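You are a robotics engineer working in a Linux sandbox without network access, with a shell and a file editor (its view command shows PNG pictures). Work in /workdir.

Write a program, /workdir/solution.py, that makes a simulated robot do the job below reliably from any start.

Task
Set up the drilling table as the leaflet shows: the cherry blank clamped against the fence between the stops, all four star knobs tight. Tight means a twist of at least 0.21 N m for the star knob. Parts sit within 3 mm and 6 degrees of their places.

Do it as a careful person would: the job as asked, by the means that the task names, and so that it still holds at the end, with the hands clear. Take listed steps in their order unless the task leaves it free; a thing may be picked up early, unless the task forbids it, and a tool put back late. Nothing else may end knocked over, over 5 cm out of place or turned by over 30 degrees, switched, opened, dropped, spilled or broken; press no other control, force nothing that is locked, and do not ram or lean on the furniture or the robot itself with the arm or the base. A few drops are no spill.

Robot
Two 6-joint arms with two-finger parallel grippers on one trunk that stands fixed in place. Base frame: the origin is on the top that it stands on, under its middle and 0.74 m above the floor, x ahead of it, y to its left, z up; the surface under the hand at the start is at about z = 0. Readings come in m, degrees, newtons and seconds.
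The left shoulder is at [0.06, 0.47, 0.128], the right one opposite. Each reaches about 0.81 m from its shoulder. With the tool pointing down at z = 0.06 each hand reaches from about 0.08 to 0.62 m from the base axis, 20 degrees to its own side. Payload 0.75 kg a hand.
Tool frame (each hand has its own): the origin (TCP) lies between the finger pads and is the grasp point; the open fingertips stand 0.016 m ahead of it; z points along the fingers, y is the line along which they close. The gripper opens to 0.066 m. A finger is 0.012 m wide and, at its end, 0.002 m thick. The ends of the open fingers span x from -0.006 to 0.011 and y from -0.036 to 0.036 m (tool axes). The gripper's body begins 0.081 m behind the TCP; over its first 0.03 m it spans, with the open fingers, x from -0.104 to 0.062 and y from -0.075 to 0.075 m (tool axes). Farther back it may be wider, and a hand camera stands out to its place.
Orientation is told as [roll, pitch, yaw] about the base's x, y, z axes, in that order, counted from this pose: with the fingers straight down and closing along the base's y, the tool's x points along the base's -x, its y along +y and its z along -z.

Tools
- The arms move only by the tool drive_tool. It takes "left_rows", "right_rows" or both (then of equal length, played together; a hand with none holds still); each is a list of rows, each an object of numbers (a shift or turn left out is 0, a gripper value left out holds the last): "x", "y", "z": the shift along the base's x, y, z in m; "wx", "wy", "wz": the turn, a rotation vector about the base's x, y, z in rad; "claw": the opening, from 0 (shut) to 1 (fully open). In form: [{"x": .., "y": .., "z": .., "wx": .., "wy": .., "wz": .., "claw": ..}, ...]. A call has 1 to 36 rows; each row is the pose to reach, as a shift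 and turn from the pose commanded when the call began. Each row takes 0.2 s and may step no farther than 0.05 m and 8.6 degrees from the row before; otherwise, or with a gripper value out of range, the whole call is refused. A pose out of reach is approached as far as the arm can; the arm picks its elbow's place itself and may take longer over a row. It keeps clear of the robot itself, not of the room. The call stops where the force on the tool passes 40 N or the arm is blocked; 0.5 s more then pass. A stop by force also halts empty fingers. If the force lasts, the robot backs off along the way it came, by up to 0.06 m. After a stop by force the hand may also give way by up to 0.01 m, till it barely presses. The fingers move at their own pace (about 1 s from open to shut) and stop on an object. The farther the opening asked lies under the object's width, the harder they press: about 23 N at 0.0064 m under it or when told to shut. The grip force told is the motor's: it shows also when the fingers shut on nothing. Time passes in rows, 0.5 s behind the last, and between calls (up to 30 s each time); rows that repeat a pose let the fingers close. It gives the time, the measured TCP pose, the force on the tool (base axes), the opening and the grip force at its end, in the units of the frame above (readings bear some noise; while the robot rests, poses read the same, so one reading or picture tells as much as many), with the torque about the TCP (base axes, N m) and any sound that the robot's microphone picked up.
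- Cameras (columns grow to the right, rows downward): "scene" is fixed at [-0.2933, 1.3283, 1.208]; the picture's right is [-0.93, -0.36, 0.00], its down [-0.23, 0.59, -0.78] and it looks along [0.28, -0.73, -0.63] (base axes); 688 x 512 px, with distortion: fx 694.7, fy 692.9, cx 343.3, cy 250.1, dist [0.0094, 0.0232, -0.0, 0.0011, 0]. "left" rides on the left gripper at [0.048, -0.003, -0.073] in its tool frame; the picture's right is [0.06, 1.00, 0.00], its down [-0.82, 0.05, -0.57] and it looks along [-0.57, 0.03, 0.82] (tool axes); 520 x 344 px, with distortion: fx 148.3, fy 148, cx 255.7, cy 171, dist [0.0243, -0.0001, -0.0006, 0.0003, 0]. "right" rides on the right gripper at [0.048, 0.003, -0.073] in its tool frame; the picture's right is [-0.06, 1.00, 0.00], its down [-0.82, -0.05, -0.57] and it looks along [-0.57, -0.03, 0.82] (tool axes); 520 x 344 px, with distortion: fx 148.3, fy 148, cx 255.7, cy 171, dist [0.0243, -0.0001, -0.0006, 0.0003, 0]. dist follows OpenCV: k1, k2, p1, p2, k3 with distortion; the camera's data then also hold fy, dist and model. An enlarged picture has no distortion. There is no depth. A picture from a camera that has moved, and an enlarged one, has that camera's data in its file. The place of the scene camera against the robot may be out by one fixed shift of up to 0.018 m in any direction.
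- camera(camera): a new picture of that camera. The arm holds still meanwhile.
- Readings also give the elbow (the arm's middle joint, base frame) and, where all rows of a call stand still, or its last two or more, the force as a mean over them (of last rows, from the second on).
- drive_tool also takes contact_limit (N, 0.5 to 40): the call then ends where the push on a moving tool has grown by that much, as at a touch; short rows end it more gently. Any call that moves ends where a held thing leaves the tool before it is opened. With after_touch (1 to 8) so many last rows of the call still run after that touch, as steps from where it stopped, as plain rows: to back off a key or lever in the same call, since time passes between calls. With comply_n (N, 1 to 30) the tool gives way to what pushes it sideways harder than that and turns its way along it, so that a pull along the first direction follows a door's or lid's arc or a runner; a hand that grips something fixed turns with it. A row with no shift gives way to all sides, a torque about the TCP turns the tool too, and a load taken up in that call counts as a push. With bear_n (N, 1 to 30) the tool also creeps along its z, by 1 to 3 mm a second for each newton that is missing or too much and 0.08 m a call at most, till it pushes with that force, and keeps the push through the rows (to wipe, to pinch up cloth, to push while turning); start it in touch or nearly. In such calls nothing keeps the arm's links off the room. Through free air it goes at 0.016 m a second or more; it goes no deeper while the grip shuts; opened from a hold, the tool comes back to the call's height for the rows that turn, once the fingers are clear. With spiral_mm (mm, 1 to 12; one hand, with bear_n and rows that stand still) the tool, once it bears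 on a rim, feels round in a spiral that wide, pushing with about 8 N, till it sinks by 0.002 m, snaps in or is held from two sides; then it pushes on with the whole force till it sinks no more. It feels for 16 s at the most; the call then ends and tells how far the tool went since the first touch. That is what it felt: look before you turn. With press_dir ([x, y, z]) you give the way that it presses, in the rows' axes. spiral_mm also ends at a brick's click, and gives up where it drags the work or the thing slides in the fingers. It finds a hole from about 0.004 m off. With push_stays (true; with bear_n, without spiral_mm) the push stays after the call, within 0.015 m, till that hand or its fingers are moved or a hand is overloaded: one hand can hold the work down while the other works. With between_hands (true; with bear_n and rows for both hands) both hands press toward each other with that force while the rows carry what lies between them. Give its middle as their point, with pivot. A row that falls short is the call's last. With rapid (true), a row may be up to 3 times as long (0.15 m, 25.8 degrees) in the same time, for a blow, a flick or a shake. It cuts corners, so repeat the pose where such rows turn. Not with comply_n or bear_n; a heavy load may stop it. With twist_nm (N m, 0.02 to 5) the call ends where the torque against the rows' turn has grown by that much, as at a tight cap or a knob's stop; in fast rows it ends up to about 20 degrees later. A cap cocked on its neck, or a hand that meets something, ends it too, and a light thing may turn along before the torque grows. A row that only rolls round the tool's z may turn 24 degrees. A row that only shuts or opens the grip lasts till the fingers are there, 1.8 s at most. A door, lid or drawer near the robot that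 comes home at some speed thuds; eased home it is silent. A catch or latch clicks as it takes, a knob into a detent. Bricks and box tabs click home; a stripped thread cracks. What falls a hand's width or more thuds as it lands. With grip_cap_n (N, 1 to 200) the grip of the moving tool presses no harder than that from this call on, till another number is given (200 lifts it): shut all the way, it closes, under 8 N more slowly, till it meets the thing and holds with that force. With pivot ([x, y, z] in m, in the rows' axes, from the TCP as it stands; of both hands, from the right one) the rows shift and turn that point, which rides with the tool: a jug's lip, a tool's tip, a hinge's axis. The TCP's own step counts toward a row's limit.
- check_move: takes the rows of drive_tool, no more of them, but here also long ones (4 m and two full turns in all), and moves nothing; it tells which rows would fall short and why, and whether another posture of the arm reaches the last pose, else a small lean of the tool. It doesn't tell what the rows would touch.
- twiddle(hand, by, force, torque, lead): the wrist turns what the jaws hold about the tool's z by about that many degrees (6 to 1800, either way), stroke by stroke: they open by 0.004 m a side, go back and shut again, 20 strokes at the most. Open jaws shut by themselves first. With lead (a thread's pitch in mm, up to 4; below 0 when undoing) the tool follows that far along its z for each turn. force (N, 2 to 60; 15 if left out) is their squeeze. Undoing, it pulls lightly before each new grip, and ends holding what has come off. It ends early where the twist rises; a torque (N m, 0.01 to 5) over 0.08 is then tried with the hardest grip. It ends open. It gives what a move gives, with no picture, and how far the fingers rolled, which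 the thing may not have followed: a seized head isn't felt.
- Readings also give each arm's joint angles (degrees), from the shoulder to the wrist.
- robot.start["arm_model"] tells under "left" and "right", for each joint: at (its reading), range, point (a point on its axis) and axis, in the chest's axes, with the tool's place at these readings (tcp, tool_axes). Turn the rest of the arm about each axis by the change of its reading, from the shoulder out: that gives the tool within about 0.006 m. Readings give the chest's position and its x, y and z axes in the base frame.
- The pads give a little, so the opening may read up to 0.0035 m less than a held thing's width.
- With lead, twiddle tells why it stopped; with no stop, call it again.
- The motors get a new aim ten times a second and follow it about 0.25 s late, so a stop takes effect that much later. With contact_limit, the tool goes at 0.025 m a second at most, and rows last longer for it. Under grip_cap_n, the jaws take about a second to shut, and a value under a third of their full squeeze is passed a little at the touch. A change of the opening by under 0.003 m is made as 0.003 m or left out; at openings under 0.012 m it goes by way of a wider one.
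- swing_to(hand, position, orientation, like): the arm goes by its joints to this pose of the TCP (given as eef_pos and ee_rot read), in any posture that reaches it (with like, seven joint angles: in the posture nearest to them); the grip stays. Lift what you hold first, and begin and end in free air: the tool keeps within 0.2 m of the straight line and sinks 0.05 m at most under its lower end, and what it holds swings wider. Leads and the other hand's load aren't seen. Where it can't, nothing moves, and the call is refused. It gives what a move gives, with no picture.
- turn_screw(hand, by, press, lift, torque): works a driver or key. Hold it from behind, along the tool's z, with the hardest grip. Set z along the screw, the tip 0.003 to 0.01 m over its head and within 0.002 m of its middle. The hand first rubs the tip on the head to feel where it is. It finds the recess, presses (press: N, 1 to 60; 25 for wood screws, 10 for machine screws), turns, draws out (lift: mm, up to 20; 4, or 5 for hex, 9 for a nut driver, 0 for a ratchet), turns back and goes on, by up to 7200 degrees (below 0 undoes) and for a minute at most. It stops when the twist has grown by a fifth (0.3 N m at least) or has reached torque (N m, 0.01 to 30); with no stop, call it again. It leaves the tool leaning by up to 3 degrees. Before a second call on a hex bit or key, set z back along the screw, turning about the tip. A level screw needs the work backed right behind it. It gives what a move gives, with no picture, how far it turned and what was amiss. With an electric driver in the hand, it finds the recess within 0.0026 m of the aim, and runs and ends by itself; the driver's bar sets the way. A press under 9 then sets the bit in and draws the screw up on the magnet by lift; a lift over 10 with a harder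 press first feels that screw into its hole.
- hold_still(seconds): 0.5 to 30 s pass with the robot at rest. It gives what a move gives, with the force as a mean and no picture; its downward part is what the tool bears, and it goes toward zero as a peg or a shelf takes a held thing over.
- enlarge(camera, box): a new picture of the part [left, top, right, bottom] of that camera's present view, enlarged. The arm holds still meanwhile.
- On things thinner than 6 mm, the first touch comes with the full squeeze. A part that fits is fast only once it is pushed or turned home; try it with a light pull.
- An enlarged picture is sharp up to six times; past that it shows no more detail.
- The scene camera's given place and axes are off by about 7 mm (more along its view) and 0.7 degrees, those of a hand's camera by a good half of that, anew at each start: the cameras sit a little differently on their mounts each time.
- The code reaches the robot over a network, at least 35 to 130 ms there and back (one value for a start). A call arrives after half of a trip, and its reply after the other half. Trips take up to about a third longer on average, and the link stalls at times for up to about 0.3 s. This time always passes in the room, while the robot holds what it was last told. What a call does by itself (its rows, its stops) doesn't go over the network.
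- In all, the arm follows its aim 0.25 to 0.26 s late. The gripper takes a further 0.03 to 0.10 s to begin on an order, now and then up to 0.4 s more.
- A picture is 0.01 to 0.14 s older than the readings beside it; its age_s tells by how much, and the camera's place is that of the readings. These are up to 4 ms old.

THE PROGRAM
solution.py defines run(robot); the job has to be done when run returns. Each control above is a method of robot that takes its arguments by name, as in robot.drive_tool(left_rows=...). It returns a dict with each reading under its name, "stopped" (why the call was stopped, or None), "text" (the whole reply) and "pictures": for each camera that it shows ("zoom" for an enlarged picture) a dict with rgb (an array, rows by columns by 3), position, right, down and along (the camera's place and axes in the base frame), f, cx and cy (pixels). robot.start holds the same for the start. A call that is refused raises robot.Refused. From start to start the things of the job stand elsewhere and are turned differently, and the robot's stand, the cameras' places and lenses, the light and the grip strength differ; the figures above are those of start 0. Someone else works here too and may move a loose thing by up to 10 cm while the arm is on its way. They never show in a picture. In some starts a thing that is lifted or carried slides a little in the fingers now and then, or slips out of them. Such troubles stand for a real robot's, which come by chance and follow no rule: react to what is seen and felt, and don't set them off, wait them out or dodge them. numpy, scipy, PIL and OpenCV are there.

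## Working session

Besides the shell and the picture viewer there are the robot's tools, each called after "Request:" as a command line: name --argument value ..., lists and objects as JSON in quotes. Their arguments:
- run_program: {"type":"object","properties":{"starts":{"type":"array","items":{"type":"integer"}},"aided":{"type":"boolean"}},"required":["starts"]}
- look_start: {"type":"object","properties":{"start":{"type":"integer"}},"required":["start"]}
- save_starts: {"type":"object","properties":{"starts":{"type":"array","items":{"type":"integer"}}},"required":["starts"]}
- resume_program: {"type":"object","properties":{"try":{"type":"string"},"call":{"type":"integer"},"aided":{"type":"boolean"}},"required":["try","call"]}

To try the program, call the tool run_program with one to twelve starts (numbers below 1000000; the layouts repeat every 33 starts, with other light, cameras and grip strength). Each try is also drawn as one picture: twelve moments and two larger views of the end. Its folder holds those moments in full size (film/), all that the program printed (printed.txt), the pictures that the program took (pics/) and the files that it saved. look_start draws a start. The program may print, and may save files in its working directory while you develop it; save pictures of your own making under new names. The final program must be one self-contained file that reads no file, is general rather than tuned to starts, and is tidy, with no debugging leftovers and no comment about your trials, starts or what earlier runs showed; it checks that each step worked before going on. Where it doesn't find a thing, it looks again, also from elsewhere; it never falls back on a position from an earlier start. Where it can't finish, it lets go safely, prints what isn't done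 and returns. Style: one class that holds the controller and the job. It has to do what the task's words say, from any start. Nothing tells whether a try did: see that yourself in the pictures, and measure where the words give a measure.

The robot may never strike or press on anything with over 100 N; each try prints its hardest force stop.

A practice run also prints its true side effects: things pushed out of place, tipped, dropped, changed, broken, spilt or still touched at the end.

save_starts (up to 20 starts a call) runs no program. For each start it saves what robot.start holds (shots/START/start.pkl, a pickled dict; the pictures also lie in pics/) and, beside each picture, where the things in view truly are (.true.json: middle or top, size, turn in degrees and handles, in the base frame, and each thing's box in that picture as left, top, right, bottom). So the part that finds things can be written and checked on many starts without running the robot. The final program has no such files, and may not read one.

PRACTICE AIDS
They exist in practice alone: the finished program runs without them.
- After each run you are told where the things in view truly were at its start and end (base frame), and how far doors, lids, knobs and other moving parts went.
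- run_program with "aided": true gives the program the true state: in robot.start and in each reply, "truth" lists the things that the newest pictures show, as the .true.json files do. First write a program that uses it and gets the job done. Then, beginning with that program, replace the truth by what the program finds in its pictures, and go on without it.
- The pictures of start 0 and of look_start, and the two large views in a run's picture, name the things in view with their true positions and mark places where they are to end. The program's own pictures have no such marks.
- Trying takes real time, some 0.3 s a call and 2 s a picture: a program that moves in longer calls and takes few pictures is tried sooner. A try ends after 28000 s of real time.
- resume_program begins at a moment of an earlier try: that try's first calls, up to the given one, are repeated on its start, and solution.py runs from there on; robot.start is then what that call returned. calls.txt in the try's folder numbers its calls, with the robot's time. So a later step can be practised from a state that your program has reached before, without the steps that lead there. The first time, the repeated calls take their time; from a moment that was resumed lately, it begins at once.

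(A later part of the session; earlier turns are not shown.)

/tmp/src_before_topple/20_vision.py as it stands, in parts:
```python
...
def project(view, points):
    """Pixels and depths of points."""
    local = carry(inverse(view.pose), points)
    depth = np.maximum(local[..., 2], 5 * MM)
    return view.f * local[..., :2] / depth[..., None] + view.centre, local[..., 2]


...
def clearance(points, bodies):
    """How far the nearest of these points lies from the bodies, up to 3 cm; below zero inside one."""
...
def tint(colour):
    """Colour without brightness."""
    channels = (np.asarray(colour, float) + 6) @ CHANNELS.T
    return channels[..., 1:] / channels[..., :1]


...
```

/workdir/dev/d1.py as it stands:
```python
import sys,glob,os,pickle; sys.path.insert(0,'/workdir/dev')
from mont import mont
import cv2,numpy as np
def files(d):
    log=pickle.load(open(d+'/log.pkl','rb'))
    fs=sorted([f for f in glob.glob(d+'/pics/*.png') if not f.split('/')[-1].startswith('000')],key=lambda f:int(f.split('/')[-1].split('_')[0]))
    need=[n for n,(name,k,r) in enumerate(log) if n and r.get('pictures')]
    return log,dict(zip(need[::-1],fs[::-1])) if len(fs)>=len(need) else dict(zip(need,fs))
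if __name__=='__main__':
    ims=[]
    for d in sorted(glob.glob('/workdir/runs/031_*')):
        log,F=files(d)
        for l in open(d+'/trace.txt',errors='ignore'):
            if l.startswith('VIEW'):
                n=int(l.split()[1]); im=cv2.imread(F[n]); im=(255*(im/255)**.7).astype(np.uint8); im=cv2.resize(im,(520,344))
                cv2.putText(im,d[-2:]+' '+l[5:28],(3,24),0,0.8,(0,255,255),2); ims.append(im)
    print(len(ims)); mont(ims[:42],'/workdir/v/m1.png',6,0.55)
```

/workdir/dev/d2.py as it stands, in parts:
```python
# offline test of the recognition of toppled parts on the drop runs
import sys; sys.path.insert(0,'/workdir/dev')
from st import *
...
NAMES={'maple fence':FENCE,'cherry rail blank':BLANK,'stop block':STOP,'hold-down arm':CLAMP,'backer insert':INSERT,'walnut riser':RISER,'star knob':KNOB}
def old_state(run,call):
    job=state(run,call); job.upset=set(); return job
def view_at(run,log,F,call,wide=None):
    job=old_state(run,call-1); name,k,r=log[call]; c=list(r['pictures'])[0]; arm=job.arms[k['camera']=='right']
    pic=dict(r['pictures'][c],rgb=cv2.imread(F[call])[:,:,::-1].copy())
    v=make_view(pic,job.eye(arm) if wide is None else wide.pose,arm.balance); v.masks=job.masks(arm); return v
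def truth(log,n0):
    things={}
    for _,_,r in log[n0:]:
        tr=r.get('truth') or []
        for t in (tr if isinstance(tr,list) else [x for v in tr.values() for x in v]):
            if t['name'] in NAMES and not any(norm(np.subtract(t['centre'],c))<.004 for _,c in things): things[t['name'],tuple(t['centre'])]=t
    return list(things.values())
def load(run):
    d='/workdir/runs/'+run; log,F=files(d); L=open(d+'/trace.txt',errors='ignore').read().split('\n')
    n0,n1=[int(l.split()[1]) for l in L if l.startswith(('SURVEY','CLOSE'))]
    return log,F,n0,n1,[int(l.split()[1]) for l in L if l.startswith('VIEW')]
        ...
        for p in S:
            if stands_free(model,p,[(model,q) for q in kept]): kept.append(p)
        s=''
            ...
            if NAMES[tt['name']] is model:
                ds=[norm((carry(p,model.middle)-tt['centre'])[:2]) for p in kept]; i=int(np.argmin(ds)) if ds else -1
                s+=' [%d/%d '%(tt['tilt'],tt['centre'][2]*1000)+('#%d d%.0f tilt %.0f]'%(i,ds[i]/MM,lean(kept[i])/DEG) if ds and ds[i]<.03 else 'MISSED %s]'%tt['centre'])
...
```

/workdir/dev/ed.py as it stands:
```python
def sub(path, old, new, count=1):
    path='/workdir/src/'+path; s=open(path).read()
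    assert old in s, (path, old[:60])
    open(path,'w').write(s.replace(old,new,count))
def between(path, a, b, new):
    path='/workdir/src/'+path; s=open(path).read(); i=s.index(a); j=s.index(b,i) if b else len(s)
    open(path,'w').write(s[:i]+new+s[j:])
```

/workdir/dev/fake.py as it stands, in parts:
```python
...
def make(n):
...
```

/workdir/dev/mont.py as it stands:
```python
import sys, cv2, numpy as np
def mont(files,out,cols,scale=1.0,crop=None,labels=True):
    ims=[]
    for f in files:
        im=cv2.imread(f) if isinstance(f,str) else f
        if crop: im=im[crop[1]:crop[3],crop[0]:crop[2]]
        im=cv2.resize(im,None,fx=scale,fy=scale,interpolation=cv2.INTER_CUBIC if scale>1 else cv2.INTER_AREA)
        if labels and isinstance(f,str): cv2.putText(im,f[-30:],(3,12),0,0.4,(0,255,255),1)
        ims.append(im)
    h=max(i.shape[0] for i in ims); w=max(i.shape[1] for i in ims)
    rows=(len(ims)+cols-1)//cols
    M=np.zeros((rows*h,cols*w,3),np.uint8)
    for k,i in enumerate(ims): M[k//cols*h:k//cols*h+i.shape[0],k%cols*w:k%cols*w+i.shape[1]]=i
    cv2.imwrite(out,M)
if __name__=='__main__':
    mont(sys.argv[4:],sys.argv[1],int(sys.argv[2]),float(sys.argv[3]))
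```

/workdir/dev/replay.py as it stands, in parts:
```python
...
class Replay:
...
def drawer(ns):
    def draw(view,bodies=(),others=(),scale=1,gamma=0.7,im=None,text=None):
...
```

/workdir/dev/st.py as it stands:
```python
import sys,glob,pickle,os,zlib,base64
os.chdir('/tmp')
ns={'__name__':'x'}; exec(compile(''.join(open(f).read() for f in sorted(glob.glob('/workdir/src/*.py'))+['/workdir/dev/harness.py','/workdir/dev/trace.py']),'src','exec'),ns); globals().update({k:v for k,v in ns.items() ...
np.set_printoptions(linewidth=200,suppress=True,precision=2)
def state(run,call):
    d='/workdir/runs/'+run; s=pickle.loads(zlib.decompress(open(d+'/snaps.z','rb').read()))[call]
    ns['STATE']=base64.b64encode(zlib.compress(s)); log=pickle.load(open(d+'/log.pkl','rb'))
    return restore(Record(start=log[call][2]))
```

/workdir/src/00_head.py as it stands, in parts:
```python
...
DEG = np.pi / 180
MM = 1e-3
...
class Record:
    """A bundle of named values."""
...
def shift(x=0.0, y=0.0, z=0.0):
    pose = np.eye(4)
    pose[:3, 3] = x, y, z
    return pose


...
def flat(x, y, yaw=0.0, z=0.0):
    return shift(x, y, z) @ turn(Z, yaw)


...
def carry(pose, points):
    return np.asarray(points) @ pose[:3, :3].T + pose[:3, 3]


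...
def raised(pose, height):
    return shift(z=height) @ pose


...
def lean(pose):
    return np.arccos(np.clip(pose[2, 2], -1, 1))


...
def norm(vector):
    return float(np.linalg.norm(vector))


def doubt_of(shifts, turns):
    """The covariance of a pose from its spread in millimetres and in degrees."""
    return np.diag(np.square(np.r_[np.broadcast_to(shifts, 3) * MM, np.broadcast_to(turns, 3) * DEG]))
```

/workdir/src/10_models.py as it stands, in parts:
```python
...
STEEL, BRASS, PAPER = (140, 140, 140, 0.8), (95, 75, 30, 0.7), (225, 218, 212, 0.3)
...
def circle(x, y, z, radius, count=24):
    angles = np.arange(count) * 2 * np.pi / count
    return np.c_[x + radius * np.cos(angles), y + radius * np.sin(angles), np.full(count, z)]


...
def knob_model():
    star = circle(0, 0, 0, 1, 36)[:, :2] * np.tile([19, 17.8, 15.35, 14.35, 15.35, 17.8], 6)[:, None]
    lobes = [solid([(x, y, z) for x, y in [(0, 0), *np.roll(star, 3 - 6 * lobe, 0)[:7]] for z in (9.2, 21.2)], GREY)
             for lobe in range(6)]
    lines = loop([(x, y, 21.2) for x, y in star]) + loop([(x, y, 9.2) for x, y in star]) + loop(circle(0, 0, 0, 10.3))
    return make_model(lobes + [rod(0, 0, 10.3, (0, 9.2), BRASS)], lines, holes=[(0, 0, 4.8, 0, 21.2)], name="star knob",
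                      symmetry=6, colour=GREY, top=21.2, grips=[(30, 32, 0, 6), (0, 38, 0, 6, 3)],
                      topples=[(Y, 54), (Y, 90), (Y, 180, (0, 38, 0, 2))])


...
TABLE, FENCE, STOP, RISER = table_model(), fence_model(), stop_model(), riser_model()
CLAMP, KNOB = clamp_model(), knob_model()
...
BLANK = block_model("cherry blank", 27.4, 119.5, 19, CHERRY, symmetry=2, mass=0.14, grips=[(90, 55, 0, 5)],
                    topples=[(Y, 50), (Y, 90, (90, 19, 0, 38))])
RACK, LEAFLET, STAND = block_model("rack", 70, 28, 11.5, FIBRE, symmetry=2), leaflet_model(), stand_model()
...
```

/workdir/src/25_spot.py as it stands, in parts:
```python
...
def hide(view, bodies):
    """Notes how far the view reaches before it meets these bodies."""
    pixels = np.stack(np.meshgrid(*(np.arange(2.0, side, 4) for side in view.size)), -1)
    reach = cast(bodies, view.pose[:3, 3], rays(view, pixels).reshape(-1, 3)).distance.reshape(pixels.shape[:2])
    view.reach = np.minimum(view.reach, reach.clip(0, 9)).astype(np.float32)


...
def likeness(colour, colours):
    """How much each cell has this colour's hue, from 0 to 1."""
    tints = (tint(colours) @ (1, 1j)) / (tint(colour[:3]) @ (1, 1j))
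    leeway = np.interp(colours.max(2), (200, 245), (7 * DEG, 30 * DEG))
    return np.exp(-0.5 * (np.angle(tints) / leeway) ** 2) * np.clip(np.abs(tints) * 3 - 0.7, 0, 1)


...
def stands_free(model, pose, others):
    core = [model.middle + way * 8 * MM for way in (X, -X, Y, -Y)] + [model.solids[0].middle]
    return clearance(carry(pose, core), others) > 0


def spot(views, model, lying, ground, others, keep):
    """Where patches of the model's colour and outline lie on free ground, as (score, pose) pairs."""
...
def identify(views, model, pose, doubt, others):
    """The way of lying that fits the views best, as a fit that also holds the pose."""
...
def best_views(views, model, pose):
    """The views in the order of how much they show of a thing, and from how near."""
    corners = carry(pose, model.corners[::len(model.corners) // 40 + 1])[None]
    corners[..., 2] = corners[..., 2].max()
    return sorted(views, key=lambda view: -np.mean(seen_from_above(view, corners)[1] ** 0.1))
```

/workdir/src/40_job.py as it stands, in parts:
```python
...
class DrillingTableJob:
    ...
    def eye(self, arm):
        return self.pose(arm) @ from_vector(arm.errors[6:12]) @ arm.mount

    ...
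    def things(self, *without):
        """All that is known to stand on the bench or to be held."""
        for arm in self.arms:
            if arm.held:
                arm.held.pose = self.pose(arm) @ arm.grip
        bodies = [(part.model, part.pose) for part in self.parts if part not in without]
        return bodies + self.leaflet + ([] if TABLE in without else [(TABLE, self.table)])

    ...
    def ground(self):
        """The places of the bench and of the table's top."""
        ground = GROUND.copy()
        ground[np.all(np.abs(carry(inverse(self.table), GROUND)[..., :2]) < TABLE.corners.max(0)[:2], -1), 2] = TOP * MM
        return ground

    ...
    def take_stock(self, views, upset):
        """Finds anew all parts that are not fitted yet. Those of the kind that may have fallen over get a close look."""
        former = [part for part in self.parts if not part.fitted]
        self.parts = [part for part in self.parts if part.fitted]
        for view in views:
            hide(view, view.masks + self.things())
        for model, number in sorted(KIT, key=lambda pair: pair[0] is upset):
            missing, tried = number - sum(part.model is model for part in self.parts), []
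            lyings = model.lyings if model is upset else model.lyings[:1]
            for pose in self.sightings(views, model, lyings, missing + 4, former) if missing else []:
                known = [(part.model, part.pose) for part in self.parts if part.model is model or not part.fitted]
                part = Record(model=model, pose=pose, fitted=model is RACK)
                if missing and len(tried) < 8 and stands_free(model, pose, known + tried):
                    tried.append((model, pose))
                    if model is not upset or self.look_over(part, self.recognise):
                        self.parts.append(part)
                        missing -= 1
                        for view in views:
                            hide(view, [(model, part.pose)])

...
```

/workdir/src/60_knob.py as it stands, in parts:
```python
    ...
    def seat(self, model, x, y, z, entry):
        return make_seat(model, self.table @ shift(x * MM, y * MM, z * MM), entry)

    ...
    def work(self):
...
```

View /workdir/v/m1.png

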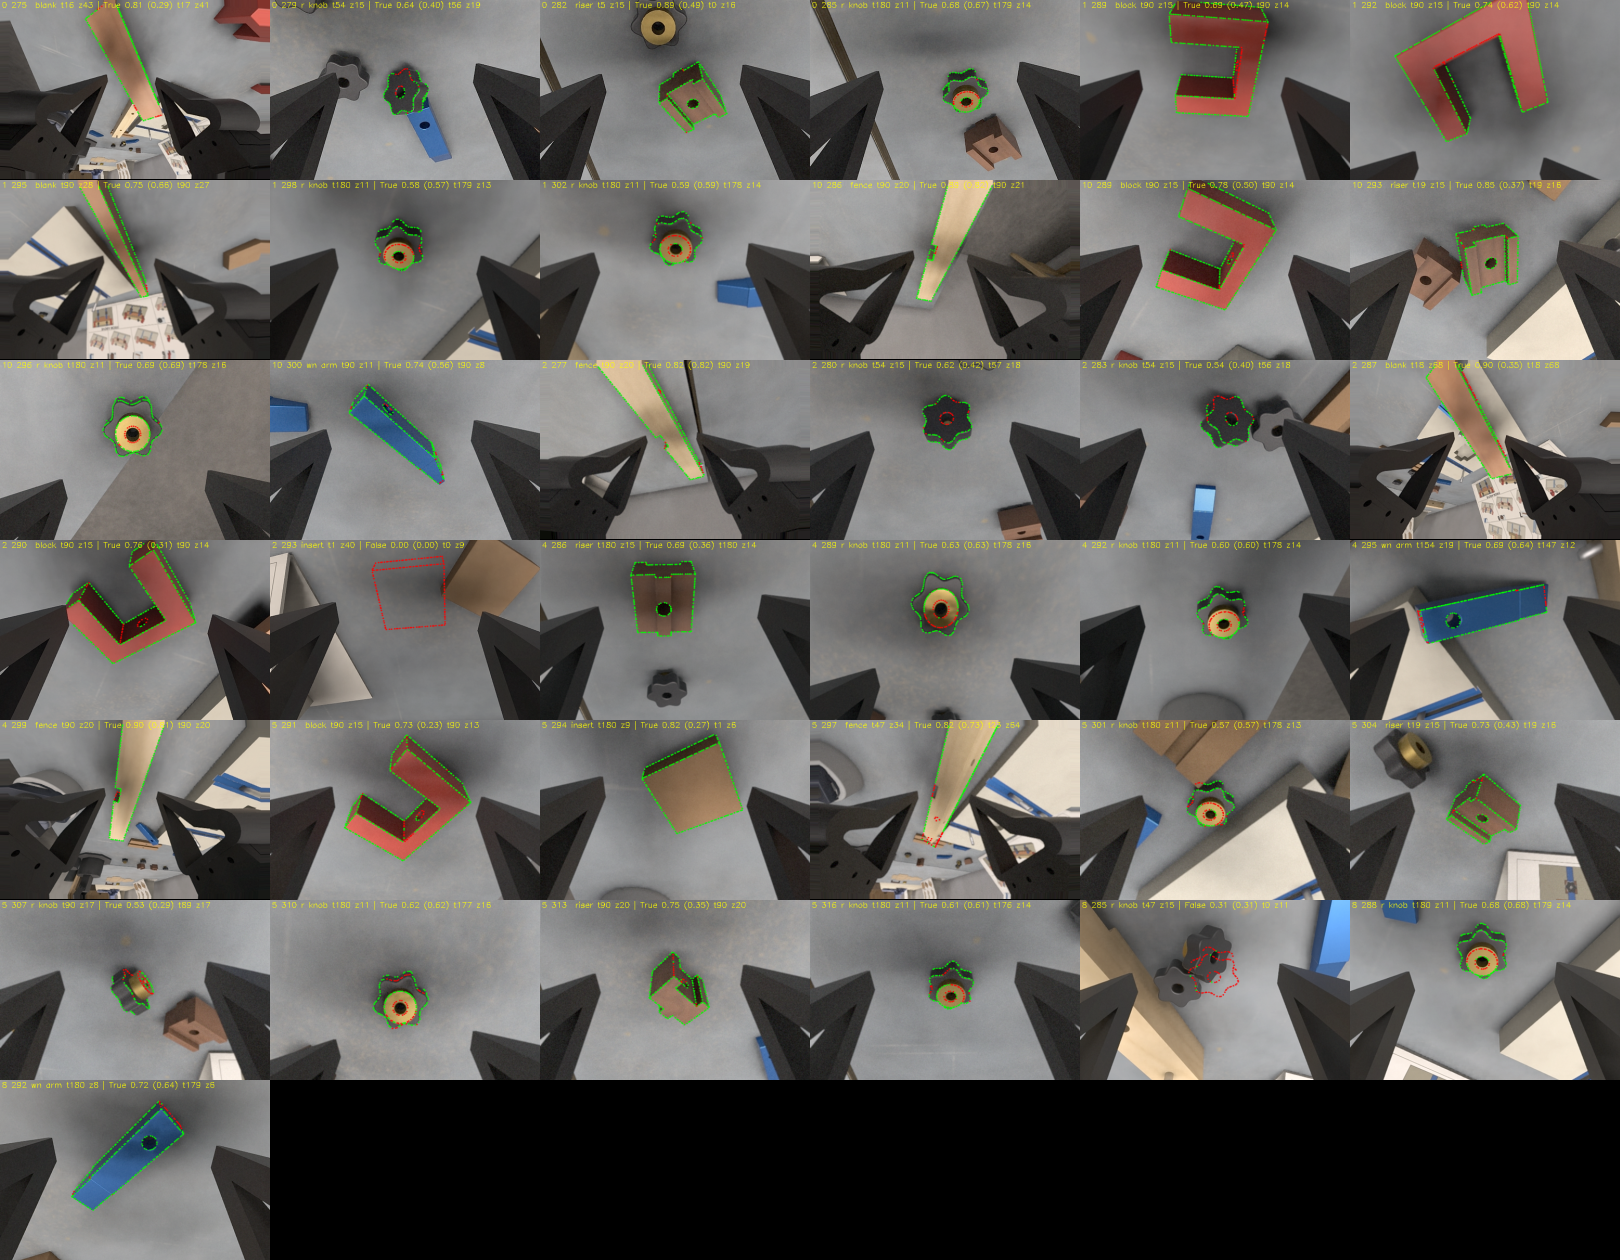

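```bash
cd /workdir; python3 - <<'E'
import sys; sys.path.insert(0,'/workdir/dev')
from ed import *
sub('10_models.py','holes=[(0, 0, 4.8, 0, 21.2)], name="star knob",\n                      symmetry=6,','holes=[(0, 0, 3.5, 0, 9), (0, 0, 4.8, 9, 21.2)],\n                      name="star knob", symmetry=6,')
E
(python3 dev/d2.py 031_start0 031_start1 031_start2 031_start3 > /tmp/a.txt 2>&1 &  python3 dev/d2.py 031_start4 031_start5 031_start8 031_start10 > /tmp/b.txt 2>&1; wait); cat /tmp/a.txt /tmp/b.txt
```

```text
0 maple fence 1 10s  [0/29 #0 d22 tilt 1]
0 cherry blank 5 11s  [16/43 #0 d4 tilt 0]
0 stop block 5 7s  [0/29 #2 d10 tilt 90] [0/29 #4 d11 tilt 90]
0 hold-down arm 11 13s  [0/8 #8 d12 tilt 88] [0/8 #0 d15 tilt 1]
0 backer insert 7 3s  [0/9 #0 d16 tilt 0]
0 walnut riser 9 16s  [0/15 #0 d27 tilt 0] [0/45 #1 d12 tilt 1]
0 star knob 16 14s  [0/11 #2 d22 tilt 1] [54/15 #3 d20 tilt 55] [180/11 #0 d25 tilt 180] [0/11 #1 d22 tilt 0]
1 maple fence 3 12s  [0/29 #0 d10 tilt 1]
1 cherry blank 4 12s  [90/28 #0 d8 tilt 84]
1 stop block 5 9s  [90/15 #1 d8 tilt 90] [90/15 #0 d8 tilt 90]
1 hold-down arm 8 13s  [0/8 #2 d9 tilt 1] [0/8 #1 d9 tilt 1]
1 backer insert 7 3s  [0/9 #0 d8 tilt 1]
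1 walnut riser 6 16s  [0/15 #0 d10 tilt 0] [0/15 #1 d10 tilt 0]
1 star knob 18 15s  [0/11 #2 d11 tilt 1] [180/11 #1 d9 tilt 180] [180/11 MISSED [0.502, -0.308, 0.011]] [0/11 #0 d11 tilt 0]
2 maple fence 1 10s  [90/20 #0 d6 tilt 90]
2 cherry blank 5 11s  [18/68 #1 d7 tilt 2]
2 stop block 8 8s  [90/15 #5 d6 tilt 1] [0/29 #0 d11 tilt 0]
2 hold-down arm 9 14s  [0/38 #1 d9 tilt 0] [0/8 #0 d8 tilt 1]
2 backer insert 9 3s  [0/9 #0 d11 tilt 0]
2 walnut riser 5 13s  [0/15 #1 d8 tilt 1] [0/15 #0 d9 tilt 0]
2 star knob 18 14s  [0/11 #2 d7 tilt 0] [54/15 #0 d8 tilt 54] [54/15 #3 d8 tilt 55] [0/11 #1 d10 tilt 0]
Traceback (most recent call last):
  File "/workdir/dev/d2.py", line 28, in <module>
    log,F,n0,n1,closes=load(run)
                       ~~~~^^^^^
  File "/workdir/dev/d2.py", line 24, in load
    n0,n1=[int(l.split()[1]) for l in L if l.startswith(('SURVEY','CLOSE'))]
    ^^^^^
ValueError: not enough values to unpack (expected 2, got 0)
4 maple fence 2 10s  [90/20 #0 d3 tilt 90]
4 cherry blank 3 10s  [0/10 #0 d5 tilt 0]
4 stop block 4 8s  [0/29 #0 d1 tilt 1] [0/29 #1 d7 tilt 0]
4 hold-down arm 10 15s  [0/8 #2 d11 tilt 0] [154/19 #5 d5 tilt 96]
4 backer insert 9 3s  [0/9 #4 d2 tilt 90]
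4 walnut riser 5 15s  [0/15 #0 d12 tilt 0] [180/15 #1 d13 tilt 180]
4 star knob 15 15s  [180/11 MISSED [0.0, -0.147, 0.011]] [180/11 #0 d10 tilt 180] [0/11 #1 d13 tilt 0] [0/11 #2 d11 tilt 0]
5 maple fence 1 12s  [47/34 #0 d12 tilt 33]
5 cherry blank 5 12s  [0/10 #0 d11 tilt 3]
5 stop block 7 8s  [90/15 #4 d10 tilt 1] [0/29 #5 d10 tilt 90]
5 hold-down arm 9 13s  [0/8 #4 d11 tilt 85] [0/8 #3 d14 tilt 0]
5 backer insert 8 3s  [180/9 #0 d12 tilt 0]
5 walnut riser 6 16s  [90/20 #0 d15 tilt 90] [19/15 #1 d15 tilt 19]
5 star knob 14 17s  [180/11 #0 d14 tilt 180] [180/11 #1 d15 tilt 179] [180/11 #8 d14 tilt 0] [90/17 #2 d11 tilt 90]
8 maple fence 1 10s  [0/29 #0 d20 tilt 0]
8 cherry blank 4 12s  [0/40 #1 d2 tilt 52]
8 stop block 4 8s  [0/29 #1 d4 tilt 1] [0/29 #0 d9 tilt 0]
8 hold-down arm 11 13s  [180/8 #6 d4 tilt 89] [0/8 #8 d9 tilt 90]
8 backer insert 9 3s  [0/9 #8 d9 tilt 90]
8 walnut riser 7 16s  [0/15 #1 d6 tilt 0] [0/15 #0 d13 tilt 1]
8 star knob 17 15s  [0/11 #2 d16 tilt 0] [47/15 #6 d18 tilt 54] [180/11 #1 d14 tilt 180] [0/11 #0 d19 tilt 0]
10 maple fence 1 10s  [90/20 #0 d10 tilt 89]
10 cherry blank 6 11s  [0/40 #0 d25 tilt 1]
10 stop block 6 7s  [0/29 #0 d2 tilt 0] [90/15 #1 d5 tilt 90]
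10 hold-down arm 11 13s  [90/11 #0 d7 tilt 92] [0/8 #1 d8 tilt 1]
10 backer insert 7 3s  [0/9 #0 d7 tilt 0]
10 walnut riser 7 15s  [0/15 #0 d4 tilt 0] [19/15 #1 d4 tilt 20]
10 star knob 18 16s  [180/11 #0 d8 tilt 180] [0/11 #1 d7 tilt 0] [0/41 #3 d1 tilt 0] [0/11 #2 d6 tilt 0]
```

```bash
cd /workdir; cat > dev/d6.py <<'E'
import sys; sys.path.insert(0,'/workdir/dev')
from d2 import *
run=sys.argv[1]; model=globals()[sys.argv[2]]; draw=drawer(ns); ims=[]
log,F,n0,n1,closes=load(run)
views=[view_at(run,log,F,n) for n in range(n0+1,n1+1) if log[n][0]=='camera']
job=old_state(run,n1); job.parts=[p for p in job.parts if p.fitted]; T_=truth(log,n0+2)
for v in views: hide(v,v.masks+job.things())
print([(t['centre'],t['tilt']) for t in T_ if NAMES[t['name']] is model])
others=job.things(); out=[]
for k,lying in enumerate(model.lyings):
    for score,pose in spot(views,model,lying,job.ground(),others+[(STAND,np.eye(4))],6):
        fits=[(identify([v],model,pose,doubt_of((4,4,2),(1,1,5)),others),v) for v in best_views(views,model,pose)[:2]]
        fit,v=max(fits,key=lambda e:e[0].share*(e[0].count>12)); out.append((fit.share+score/2,k,score,fit,v,[round(f.share,2) for f,_ in fits]))
for s,k,score,fit,v,sh in sorted(out,key=lambda o:-o[0])[:16]:
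    print('%.2f lying %d score %.2f'%(s,k,score),sh,fit.count,(carry(fit.pose,model.middle)/MM).round()); ims.append(draw(v,[(model,fit.pose)],others,text='%d %.2f %.2f'%(k,score,fit.share)))
mont(ims,'/workdir/v/m1.png',4,0.75)
E
python3 dev/d6.py 031_start0 STOP
```

```text
[([0.538, 0.349, 0.029], 0), ([0.296, 0.381, 0.029], 0)]
1.33 lying 0 score 0.86 [0.9, 0.88] 67 [533. 366.  28.]
1.28 lying 0 score 0.79 [0.87, 0.88] 77 [292. 393.  28.]
1.13 lying 1 score 0.78 [0.74, 0.33] 65 [535. 359.  34.]
1.05 lying 3 score 0.86 [0.62, 0.45] 76 [535. 366.  28.]
0.90 lying 3 score 0.79 [0.38, 0.51] 87 [291. 392.  28.]
0.76 lying 1 score 0.69 [0.33, 0.42] 80 [280. 383.  33.]
0.64 lying 2 score 0.51 [0.25, 0.38] 67 [290. 372.  15.]
0.58 lying 2 score 0.53 [0.23, 0.32] 86 [543. 366.  17.]
0.57 lying 0 score 0.33 [0.41, 0.24] 67 [536. 334.  29.]
0.54 lying 0 score 0.32 [0.28, 0.38] 77 [333. 394.  28.]
0.40 lying 3 score 0.33 [0.24, 0.18] 72 [539. 325.  28.]
0.39 lying 1 score 0.31 [0.24, 0.11] 76 [529. 399.  38.]
0.39 lying 0 score 0.31 [0.19, 0.23] 75 [251. 373.  28.]
0.38 lying 3 score 0.32 [0.14, 0.22] 92 [334. 394.  29.]
0.37 lying 3 score 0.31 [0.16, 0.22] 81 [249. 373.  29.]
```

View /workdir/v/m1.png

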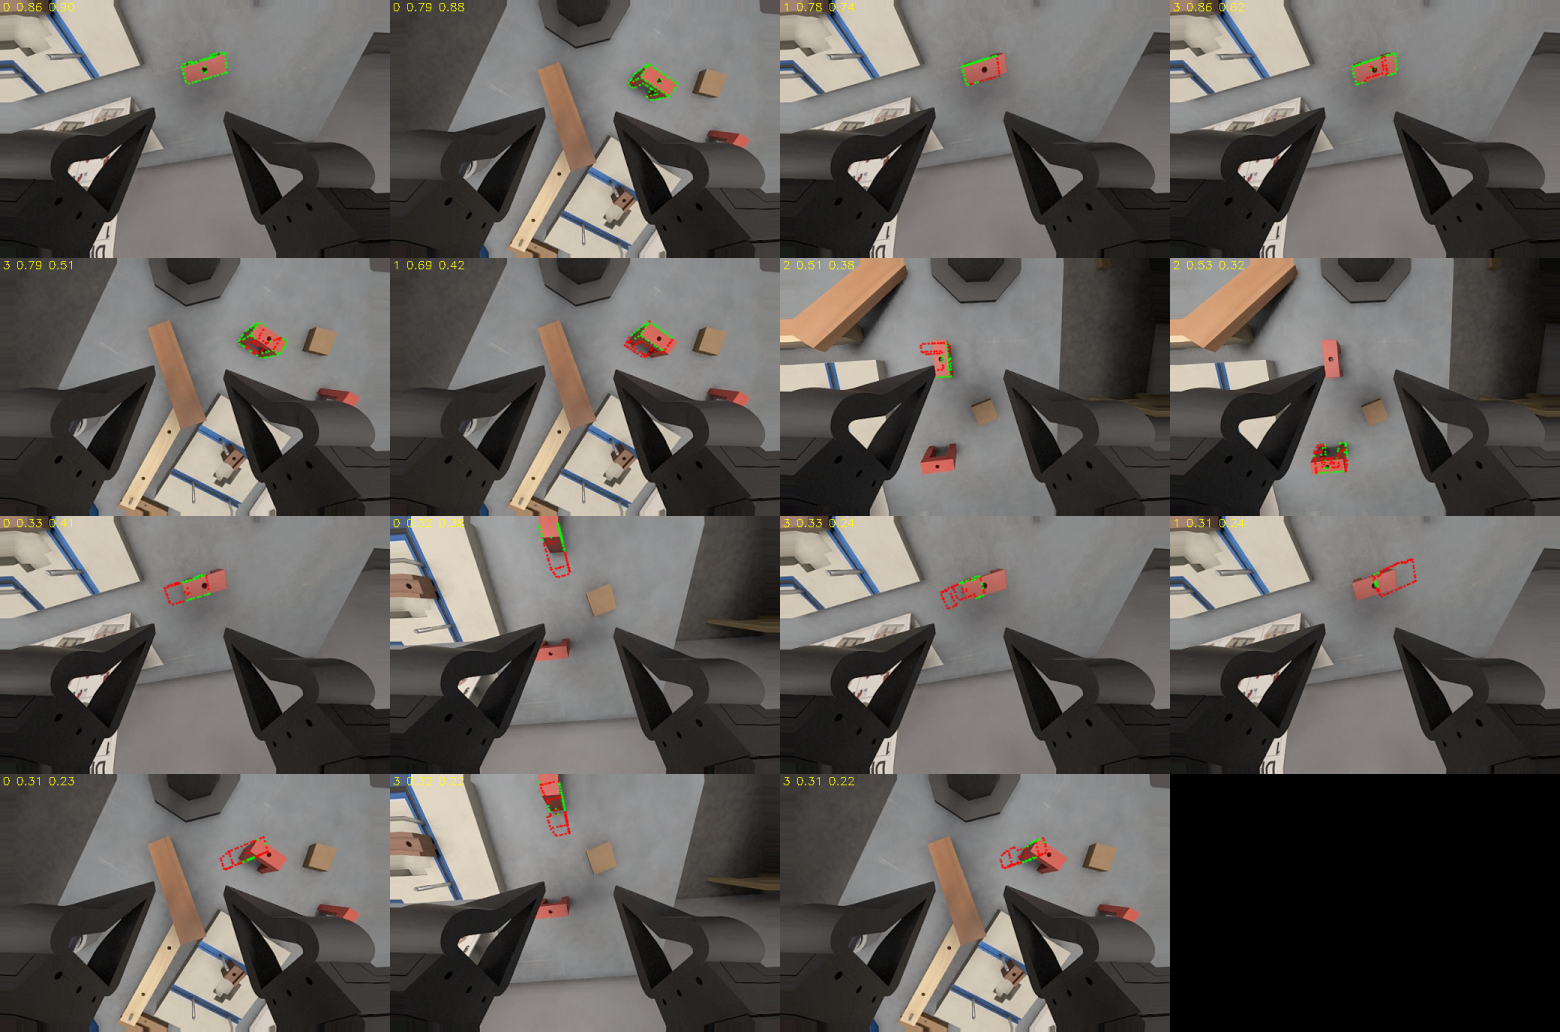

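```bash
cd /workdir; python3 - <<'E'
import sys; sys.path.insert(0,'/workdir/dev')
from ed import *
between('40_job.py','                known = [(part.model','                    if model is not upset','''                known = [(part.model, part.pose) for part in self.parts if part.model is model or not part.fitted]
                part, place = Record(model=model, pose=pose, fitted=model is RACK), carry(pose, model.middle)[:2]
                fresh = stands_free(model, pose, known) and all(norm(place - other) > 20 * MM for other in tried)
                if missing and fresh and len(tried) < 8:
                    tried.append(place)
''')
s=open('/workdir/dev/d2.py').read()
s=s.replace("if stands_free(model,p,[(model,q) for q in kept]): kept.append(p)","if all(norm((carry(p,model.middle)-carry(q,model.middle))[:2])>.02 for q in kept): kept.append(p)")
s=s.replace("i=int(np.argmin(ds)) if ds else -1","i=int(np.argmin(np.maximum(ds,.028))) if ds else -1")
open('/workdir/dev/d2.py','w').write(s)
E
cat > dev/d7.py <<'E'
import sys; sys.path.insert(0,'/workdir/dev')
from d2 import *
draw=drawer(ns); ims=[]
for run,c in (('031_start1',(0.502,-0.308,0.011)),('031_start4',(0.0,-0.147,0.011)),('031_start5',None)):
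    log,F,n0,n1,closes=load(run)
    views=[view_at(run,log,F,n) for n in range(n0+1,n1+1) if log[n][0]=='camera']
    job=old_state(run,n1); job.parts=[p for p in job.parts if p.fitted]; T_=truth(log,n0+2)
    for v in views: hide(v,v.masks+job.things())
    if c is None: c=[t['centre'] for t in T_ if t['name']=='star knob'][2]
    print(run,c,[(round(s,2),(p[:2,3]/MM).round()) for s,p in spot(views,KNOB,KNOB.lyings[3],job.ground(),job.things()+[(STAND,np.eye(4))],12)])
    for v in best_views(views,KNOB,shift(*c))[:3]:
        im=draw(v); px=project(v,np.array([c]))[0][0]; cv2.circle(im,tuple(int(a) for a in px),22,(0,255,255),1); ims.append(im)
mont(ims,'/workdir/v/m1.png',3,1)
E
python3 dev/d7.py
```

```text
031_start1 (0.502, -0.308, 0.011) [(0.62, array([185., 175.])), (0.49, array([ 653., -420.])), (0.37, array([ 410., -550.])), (0.33, array([ 458., -518.])), (0.32, array([485., 750.])), (0.31, array([ 570., -465.]))]
031_start4 (0.0, -0.147, 0.011) [(0.96, array([ 235., -413.])), (0.32, array([118., 755.]))]
031_start5 [0.356, -0.134, 0.011] [(0.96, array([ 233., -383.])), (0.9, array([ 610., -438.])), (0.73, array([ 555., -340.])), (0.39, array([288., -75.])), (0.38, array([443., 267.])), (0.36, array([250., -78.])), (0.36, array([503., 270.])), (0.36, array([495., 750.])), (0.35, array([115., 750.])), (0.32, array([198., 215.]))]
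```

View /workdir/v/m1.png

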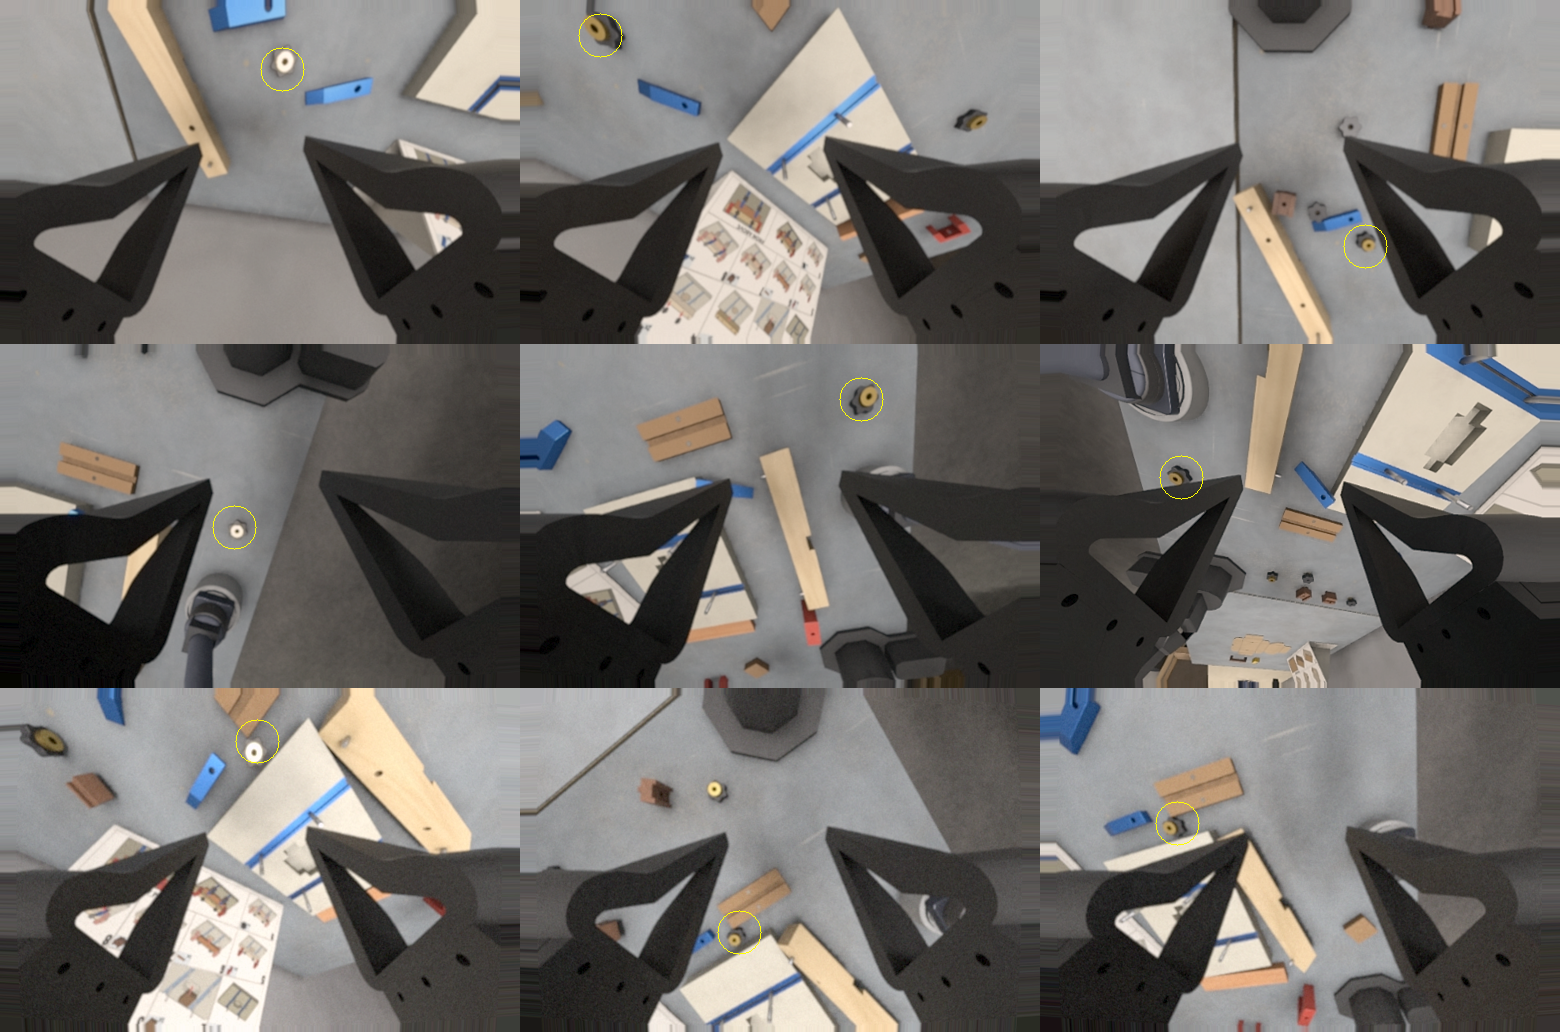

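```bash
cd /workdir; python3 - <<'E'
import sys; sys.path.insert(0,'/workdir/dev')
from ed import *
between('25_spot.py','def likeness','def knob_likeness','''def likeness(colour, colours):
    """How much each cell has this colour's hue, from 0 to 1. Brass may also glare white."""
    tints = (tint(colours) @ (1, 1j)) / (tint(colour[:3]) @ (1, 1j))
    leeway = np.interp(colours.max(2), (200, 245), (7 * DEG, 30 * DEG))
    like = np.exp(-0.5 * (np.angle(tints) / leeway) ** 2) * np.clip(np.abs(tints) * 3 - 0.7, 0, 1)
    return np.maximum(like, np.interp(colours.mean(2), (185, 220), (0, colour is BRASS)))


''')
E
(python3 dev/d2.py 031_start0 031_start1 031_start2 > /tmp/a.txt 2>&1 &  python3 dev/d2.py 031_start4 031_start5 031_start8 031_start10 > /tmp/b.txt 2>&1; wait); cat /tmp/a.txt /tmp/b.txt | grep -E "knob|#[3-9]|MISS"; python3 dev/d5.py knob; cat runs/031_start3/printed.txt | tail
```

```text
0 star knob 16 15s  [0/11 #2 d22 tilt 1] [54/15 #3 d20 tilt 55] [180/11 #0 d25 tilt 180] [0/11 #1 d22 tilt 0]
1 star knob 20 19s  [0/11 #3 d11 tilt 1] [180/11 #1 d9 tilt 180] [180/11 #0 d8 tilt 179] [0/11 #2 d11 tilt 0]
2 star knob 17 15s  [0/11 #2 d7 tilt 0] [54/15 #0 d8 tilt 54] [54/15 #3 d8 tilt 55] [0/11 #1 d10 tilt 0]
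4 star knob 14 17s  [180/11 #1 d4 tilt 179] [180/11 #0 d10 tilt 180] [0/11 #2 d13 tilt 0] [0/11 #3 d11 tilt 0]
5 hold-down arm 10 15s  [0/8 #1 d14 tilt 1] [0/8 #4 d14 tilt 0]
5 star knob 18 21s  [180/11 #0 d14 tilt 180] [180/11 #1 d15 tilt 179] [180/11 #4 d17 tilt 180] [90/17 #2 d11 tilt 90]
8 hold-down arm 12 15s  [180/8 #0 d11 tilt 180] [0/8 #3 d15 tilt 1]
8 star knob 20 18s  [0/11 #2 d16 tilt 0] [47/15 #6 d18 tilt 54] [180/11 #1 d14 tilt 180] [0/11 #0 d19 tilt 0]
10 star knob 20 18s  [180/11 #0 d8 tilt 179] [0/11 #1 d7 tilt 0] [0/41 #3 d1 tilt 0] [0/11 #2 d6 tilt 0]
0 279 r knob t54 z15 | True 0.65 (0.40) t55 z18 3s
0 285 r knob t180 z11 | True 0.69 (0.67) t177 z14 4s
1 298 r knob t180 z11 | True 0.59 (0.59) t176 z16 3s
1 302 r knob t180 z11 | True 0.59 (0.59) t177 z16 2s
10 296 r knob t180 z11 | True 0.70 (0.70) t178 z16 4s
2 280 r knob t54 z15 | True 0.63 (0.46) t57 z18 2s
2 283 r knob t54 z15 | True 0.54 (0.38) t56 z18 4s
4 289 r knob t180 z11 | True 0.65 (0.63) t178 z16 4s
4 292 r knob t180 z11 | True 0.60 (0.60) t176 z17 4s
5 301 r knob t180 z11 | True 0.57 (0.57) t179 z13 5s
5 307 r knob t90 z17 | True 0.53 (0.28) t89 z17 4s
5 310 r knob t180 z11 | True 0.63 (0.63) t177 z16 4s
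5 316 r knob t180 z11 | True 0.65 (0.59) t177 z14 4s
8 285 r knob t47 z15 | True 0.63 (0.24) t46 z15 1s
8 288 r knob t180 z11 | True 0.68 (0.68) t178 z14 1s
Traceback (most recent call last):
  File "solution.py", line 1674, in run
    try: experiment(spy)
         ~~~~~~~~~~^^^^^
  File "solution.py", line 1749, in experiment
    arm.held=None; used.append(best[1]); job.parts.remove(part)
                                         ~~~~~~~~~~~~~~~~^^^^^^
ValueError: list.remove(x): x not in list
cpu 72 calls 186
```

```bash
cd /workdir; cat dev/pl.sh; ls shots | tr '\n' ' '; cat > dev/f3.py <<'E'
import sys; sys.path.insert(0,'/workdir/dev')
from fake import *
def run_one(n,seed):
    rng=np.random.default_rng(seed); f,job=make(n); job.prepare=lambda:None
    def recognise(arm,part):
        m=part.model
        if m in (FENCE,BLANK) and lean(part.pose)<60*DEG:
            c=carry(part.pose,m.middle); y=part.pose[:2,1]; part.pose=flat(*c[:2],np.arctan2(y[1],y[0])-np.pi/2,round(carry(part.pose,m.corners)[:,2].min()/.03)*.03)
        return True
    job.recognise=recognise; job.screw=lambda *a:True
    i0=job.install; p0=job.plan; steps=[]
    def plan(*a):
        t=time.process_time(); r=p0(*a)
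        steps.append('none' if r is None else '%s%.0f(%.0f>%s)%.0fs'%(r.take.arm.name[0],r.cost,180-lean(r.take.tool)/DEG,'seat' if r.via is None else '%.0f'%(lean(r.via)/DEG),time.process_time()-t)); return r
    job.plan=plan
    def install(seat):
        m=seat.model; parts=[p for p in job.parts if p.model is m and not p.fitted]; part=parts[0]; hidden=parts[1:]
        ly=[l for l in m.lyings[1:] if m is KNOB or abs(np.sin(2*lean(l.pose)))<.1]; l=ly[rng.integers(len(ly))]
        for _ in range(1000):
            arm=job.arms[rng.integers(2)]; b=-arm.side*rng.uniform(-10,95)*DEG; xy=carry(flat(*arm.shoulder[:2],b),(rng.uniform(.25,.5),0,0))[:2]
            pose=flat(*xy,rng.uniform(0,6.3))@l.pose
            if norm(xy)>.15 and clearance(carry(raised(pose,3*MM),m.points),job.things(part)+[(STAND,np.eye(4))])>8*MM: break
        part.pose=pose; del steps[:]
        for p in hidden: p.fitted=True
        try: r=i0(seat)
        except Unfinished: r=part; part.pose=seat.poses[0]; part.fitted=True; steps.append('FAILED')
        for p in hidden: p.fitted=False
        print(n,m.name.split()[-1],'%.0f'%(lean(l.pose)/DEG),l.pose[2,:2].round(),(xy/MM).round(),' '.join(steps),flush=True); return r
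    job.install=install; job.work()
for n in sys.argv[1:]: run_one(int(n),int(n))
E
(timeout 560 python3 dev/f3.py 0 1 > /tmp/a.txt 2>&1 &  timeout 560 python3 dev/f3.py 2 3 > /tmp/b.txt 2>&1; wait); cat /tmp/a.txt /tmp/b.txt
```

```text
#!/bin/sh
# offline planning statistics
cd /workdir; for n in "$@"; do python3 dev/fake.py $n; grep -a -E "plan |False" /tmp/trace.txt | grep -v twist | grep -v follow | awk '/plan/{s=""; for(i=3;i<=NF;i++){ if($i=="cost"){s=$(i-1)":"$(i+1)substr($(i+2),1,1)} if($i=="slant"){s=s"/"$(i+1)} if($i=="via"&&$(i+1)!="None"){s=s"*"}} printf "%s ", s; next} {printf "[%s] ", $0} END{print ""}'; done
0 1 10 11 12 13 14 15 16 17 18 19 2 20 21 22 23 24 25 26 27 28 29 3 30 31 32 4 5 6 7 8 9 0 insert 90 [0. 1.] [ 518. -548.] r20(42>0)1s l3(0>seat)0s
0 fence 90 [-1.  0.] [ 521. -402.] r33(6>32)2s l8(24>seat)0s
0 knob 180 [-0.  0.] [ 216. -122.] r30(42>90)35s l15(42>seat)28s
0 knob 54 [-1.  0.] [ 464. -226.] r17(12>0)36s l2(6>seat)2s
0 block 90 [0. 1.] [ 518. -480.] r35(42>90)15s r18(54>seat)12s
0 block 90 [0. 1.] [ 97. 208.] r35(48>90)16s l18(54>seat)11s
0 blank 90 [-1.  0.] [421. 433.] l25(0>50)2s l2(0>seat)0s
0 riser 180 [0. 0.] [410. 498.] l29(42>90)23s r13(48>seat)0s
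0 riser 180 [0. 0.] [ 343. -213.] r29(42>90)23s l13(48>seat)0s
0 arm 180 [0. 0.] [226.  76.] l41(36>90)14s r26(48>0)15s l10(24>seat)0s
0 arm 90 [0. 1.] [521. 538.] l39(0>90)21s l33(36>90)10s r17(54>0)15s l1(0>seat)0s
0 knob 180 [-0.  0.] [ 551. -422.] r30(42>90)37s l15(42>seat)29s
0 knob 90 [-1.  0.] [ 295. -270.] r15(42>seat)2s
The drilling table is set up.
1 insert 90 [0. 1.] [ 61. 184.] l43(42>0)1s l3(0>seat)0s
1 fence 90 [-1.  0.] [370. 408.] l27(6>32)2s l8(24>seat)0s
1 knob 54 [-1.  0.] [188.  88.] l11(18>seat)1s
1 knob 90 [-1.  0.] [ 137. -101.] r22(42>0)36s l2(6>seat)2s
1 block 90 [-1.  0.] [ 513. -426.] r18(54>seat)15s
1 block 180 [0. 0.] [ 504. -391.] r34(48>90)15s l19(42>0)12s l3(0>seat)0s
1 blank 90 [-1.  0.] [ 524. -482.] r27(6>50)2s l2(0>seat)0s
1 riser 180 [0. 0.] [250. -52.] r31(42>90)15s l15(42>seat)0s
1 riser 90 [0. 1.] [429. 433.] l14(54>seat)0s
1 arm 180 [0. 0.] [218. 269.] l40(42>90)19s l23(42>0)15s r7(18>seat)0s
1 arm 90 [0. 1.] [168. -11.] r34(36>90)17s r18(48>0)15s l1(0>seat)0s
1 knob 54 [-1.  0.] [160. 184.] l10(30>seat)3s
1 knob 54 [-1.  0.] [127. 187.] l9(42>seat)2s
The drilling table is set up.
2 insert 90 [0. 1.] [ 482. -305.] r20(48>0)1s l3(0>seat)0s
2 fence 90 [-1.  0.] [ 178. -138.] r42(6>90)2s none none none none FAILED
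2 knob 90 [-1.  0.] [ 456. -407.] r15(42>seat)1s
2 knob 54 [-1.  0.] [120. 202.] l10(36>seat)2s
2 block 90 [-1.  0.] [ 275. -161.] r19(42>seat)16s
2 block 90 [0. 1.] [ 318. -159.] r34(42>90)15s l19(42>0)12s l3(0>seat)0s
2 blank 90 [-1.  0.] [ 382. -501.] r27(6>50)2s l3(0>seat)0s
2 riser 90 [0. 1.] [380. 519.] l14(42>seat)0s
2 riser 180 [0. 0.] [ 324. -462.] r29(42>90)22s l13(48>seat)0s
2 arm 180 [0. 0.] [301. 366.] l40(42>90)19s l24(42>0)15s r7(18>seat)0s
2 arm 90 [0. 1.] [ 238. -292.] r34(42>90)20s l18(54>0)16s l1(0>seat)0s
2 knob 90 [-1.  0.] [ 323. -277.] r15(54>seat)41s
2 knob 54 [-1.  0.] [442. 389.] l10(54>seat)3s
The drilling table is set up.
3 insert 90 [0. 1.] [ 495. -354.] r21(48>0)1s l3(0>seat)0s
3 fence 90 [-1.  0.] [ 58. 149.] none none none none FAILED
3 knob 180 [-0.  0.] [ 294. -381.] r30(42>90)38s l15(42>seat)30s
3 knob 180 [-0.  0.] [ 495. -285.] r30(42>90)35s l16(42>seat)27s
3 block 90 [-1.  0.] [143. 226.] r19(48>seat)15s
3 block 90 [0. 1.] [ 475. -473.] r34(36>90)16s l18(54>seat)11s
3 blank 90 [-1.  0.] [459. 387.] l27(0>50)2s l2(0>seat)0s
3 riser 90 [0. 1.] [223. -30.] r16(48>seat)15s
3 riser 90 [0. 1.] [498. 305.] l31(42>90)20s r14(42>seat)0s
3 arm 90 [ 0. -1.] [ 491. -402.] r39(42>90)18s l23(54>0)14s r7(18>seat)0s
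3 arm 90 [0. 1.] [  77. -169.] r34(48>90)19s r17(54>0)14s l1(0>seat)0s
3 knob 90 [-1.  0.] [193. -43.] l16(42>seat)30s
```

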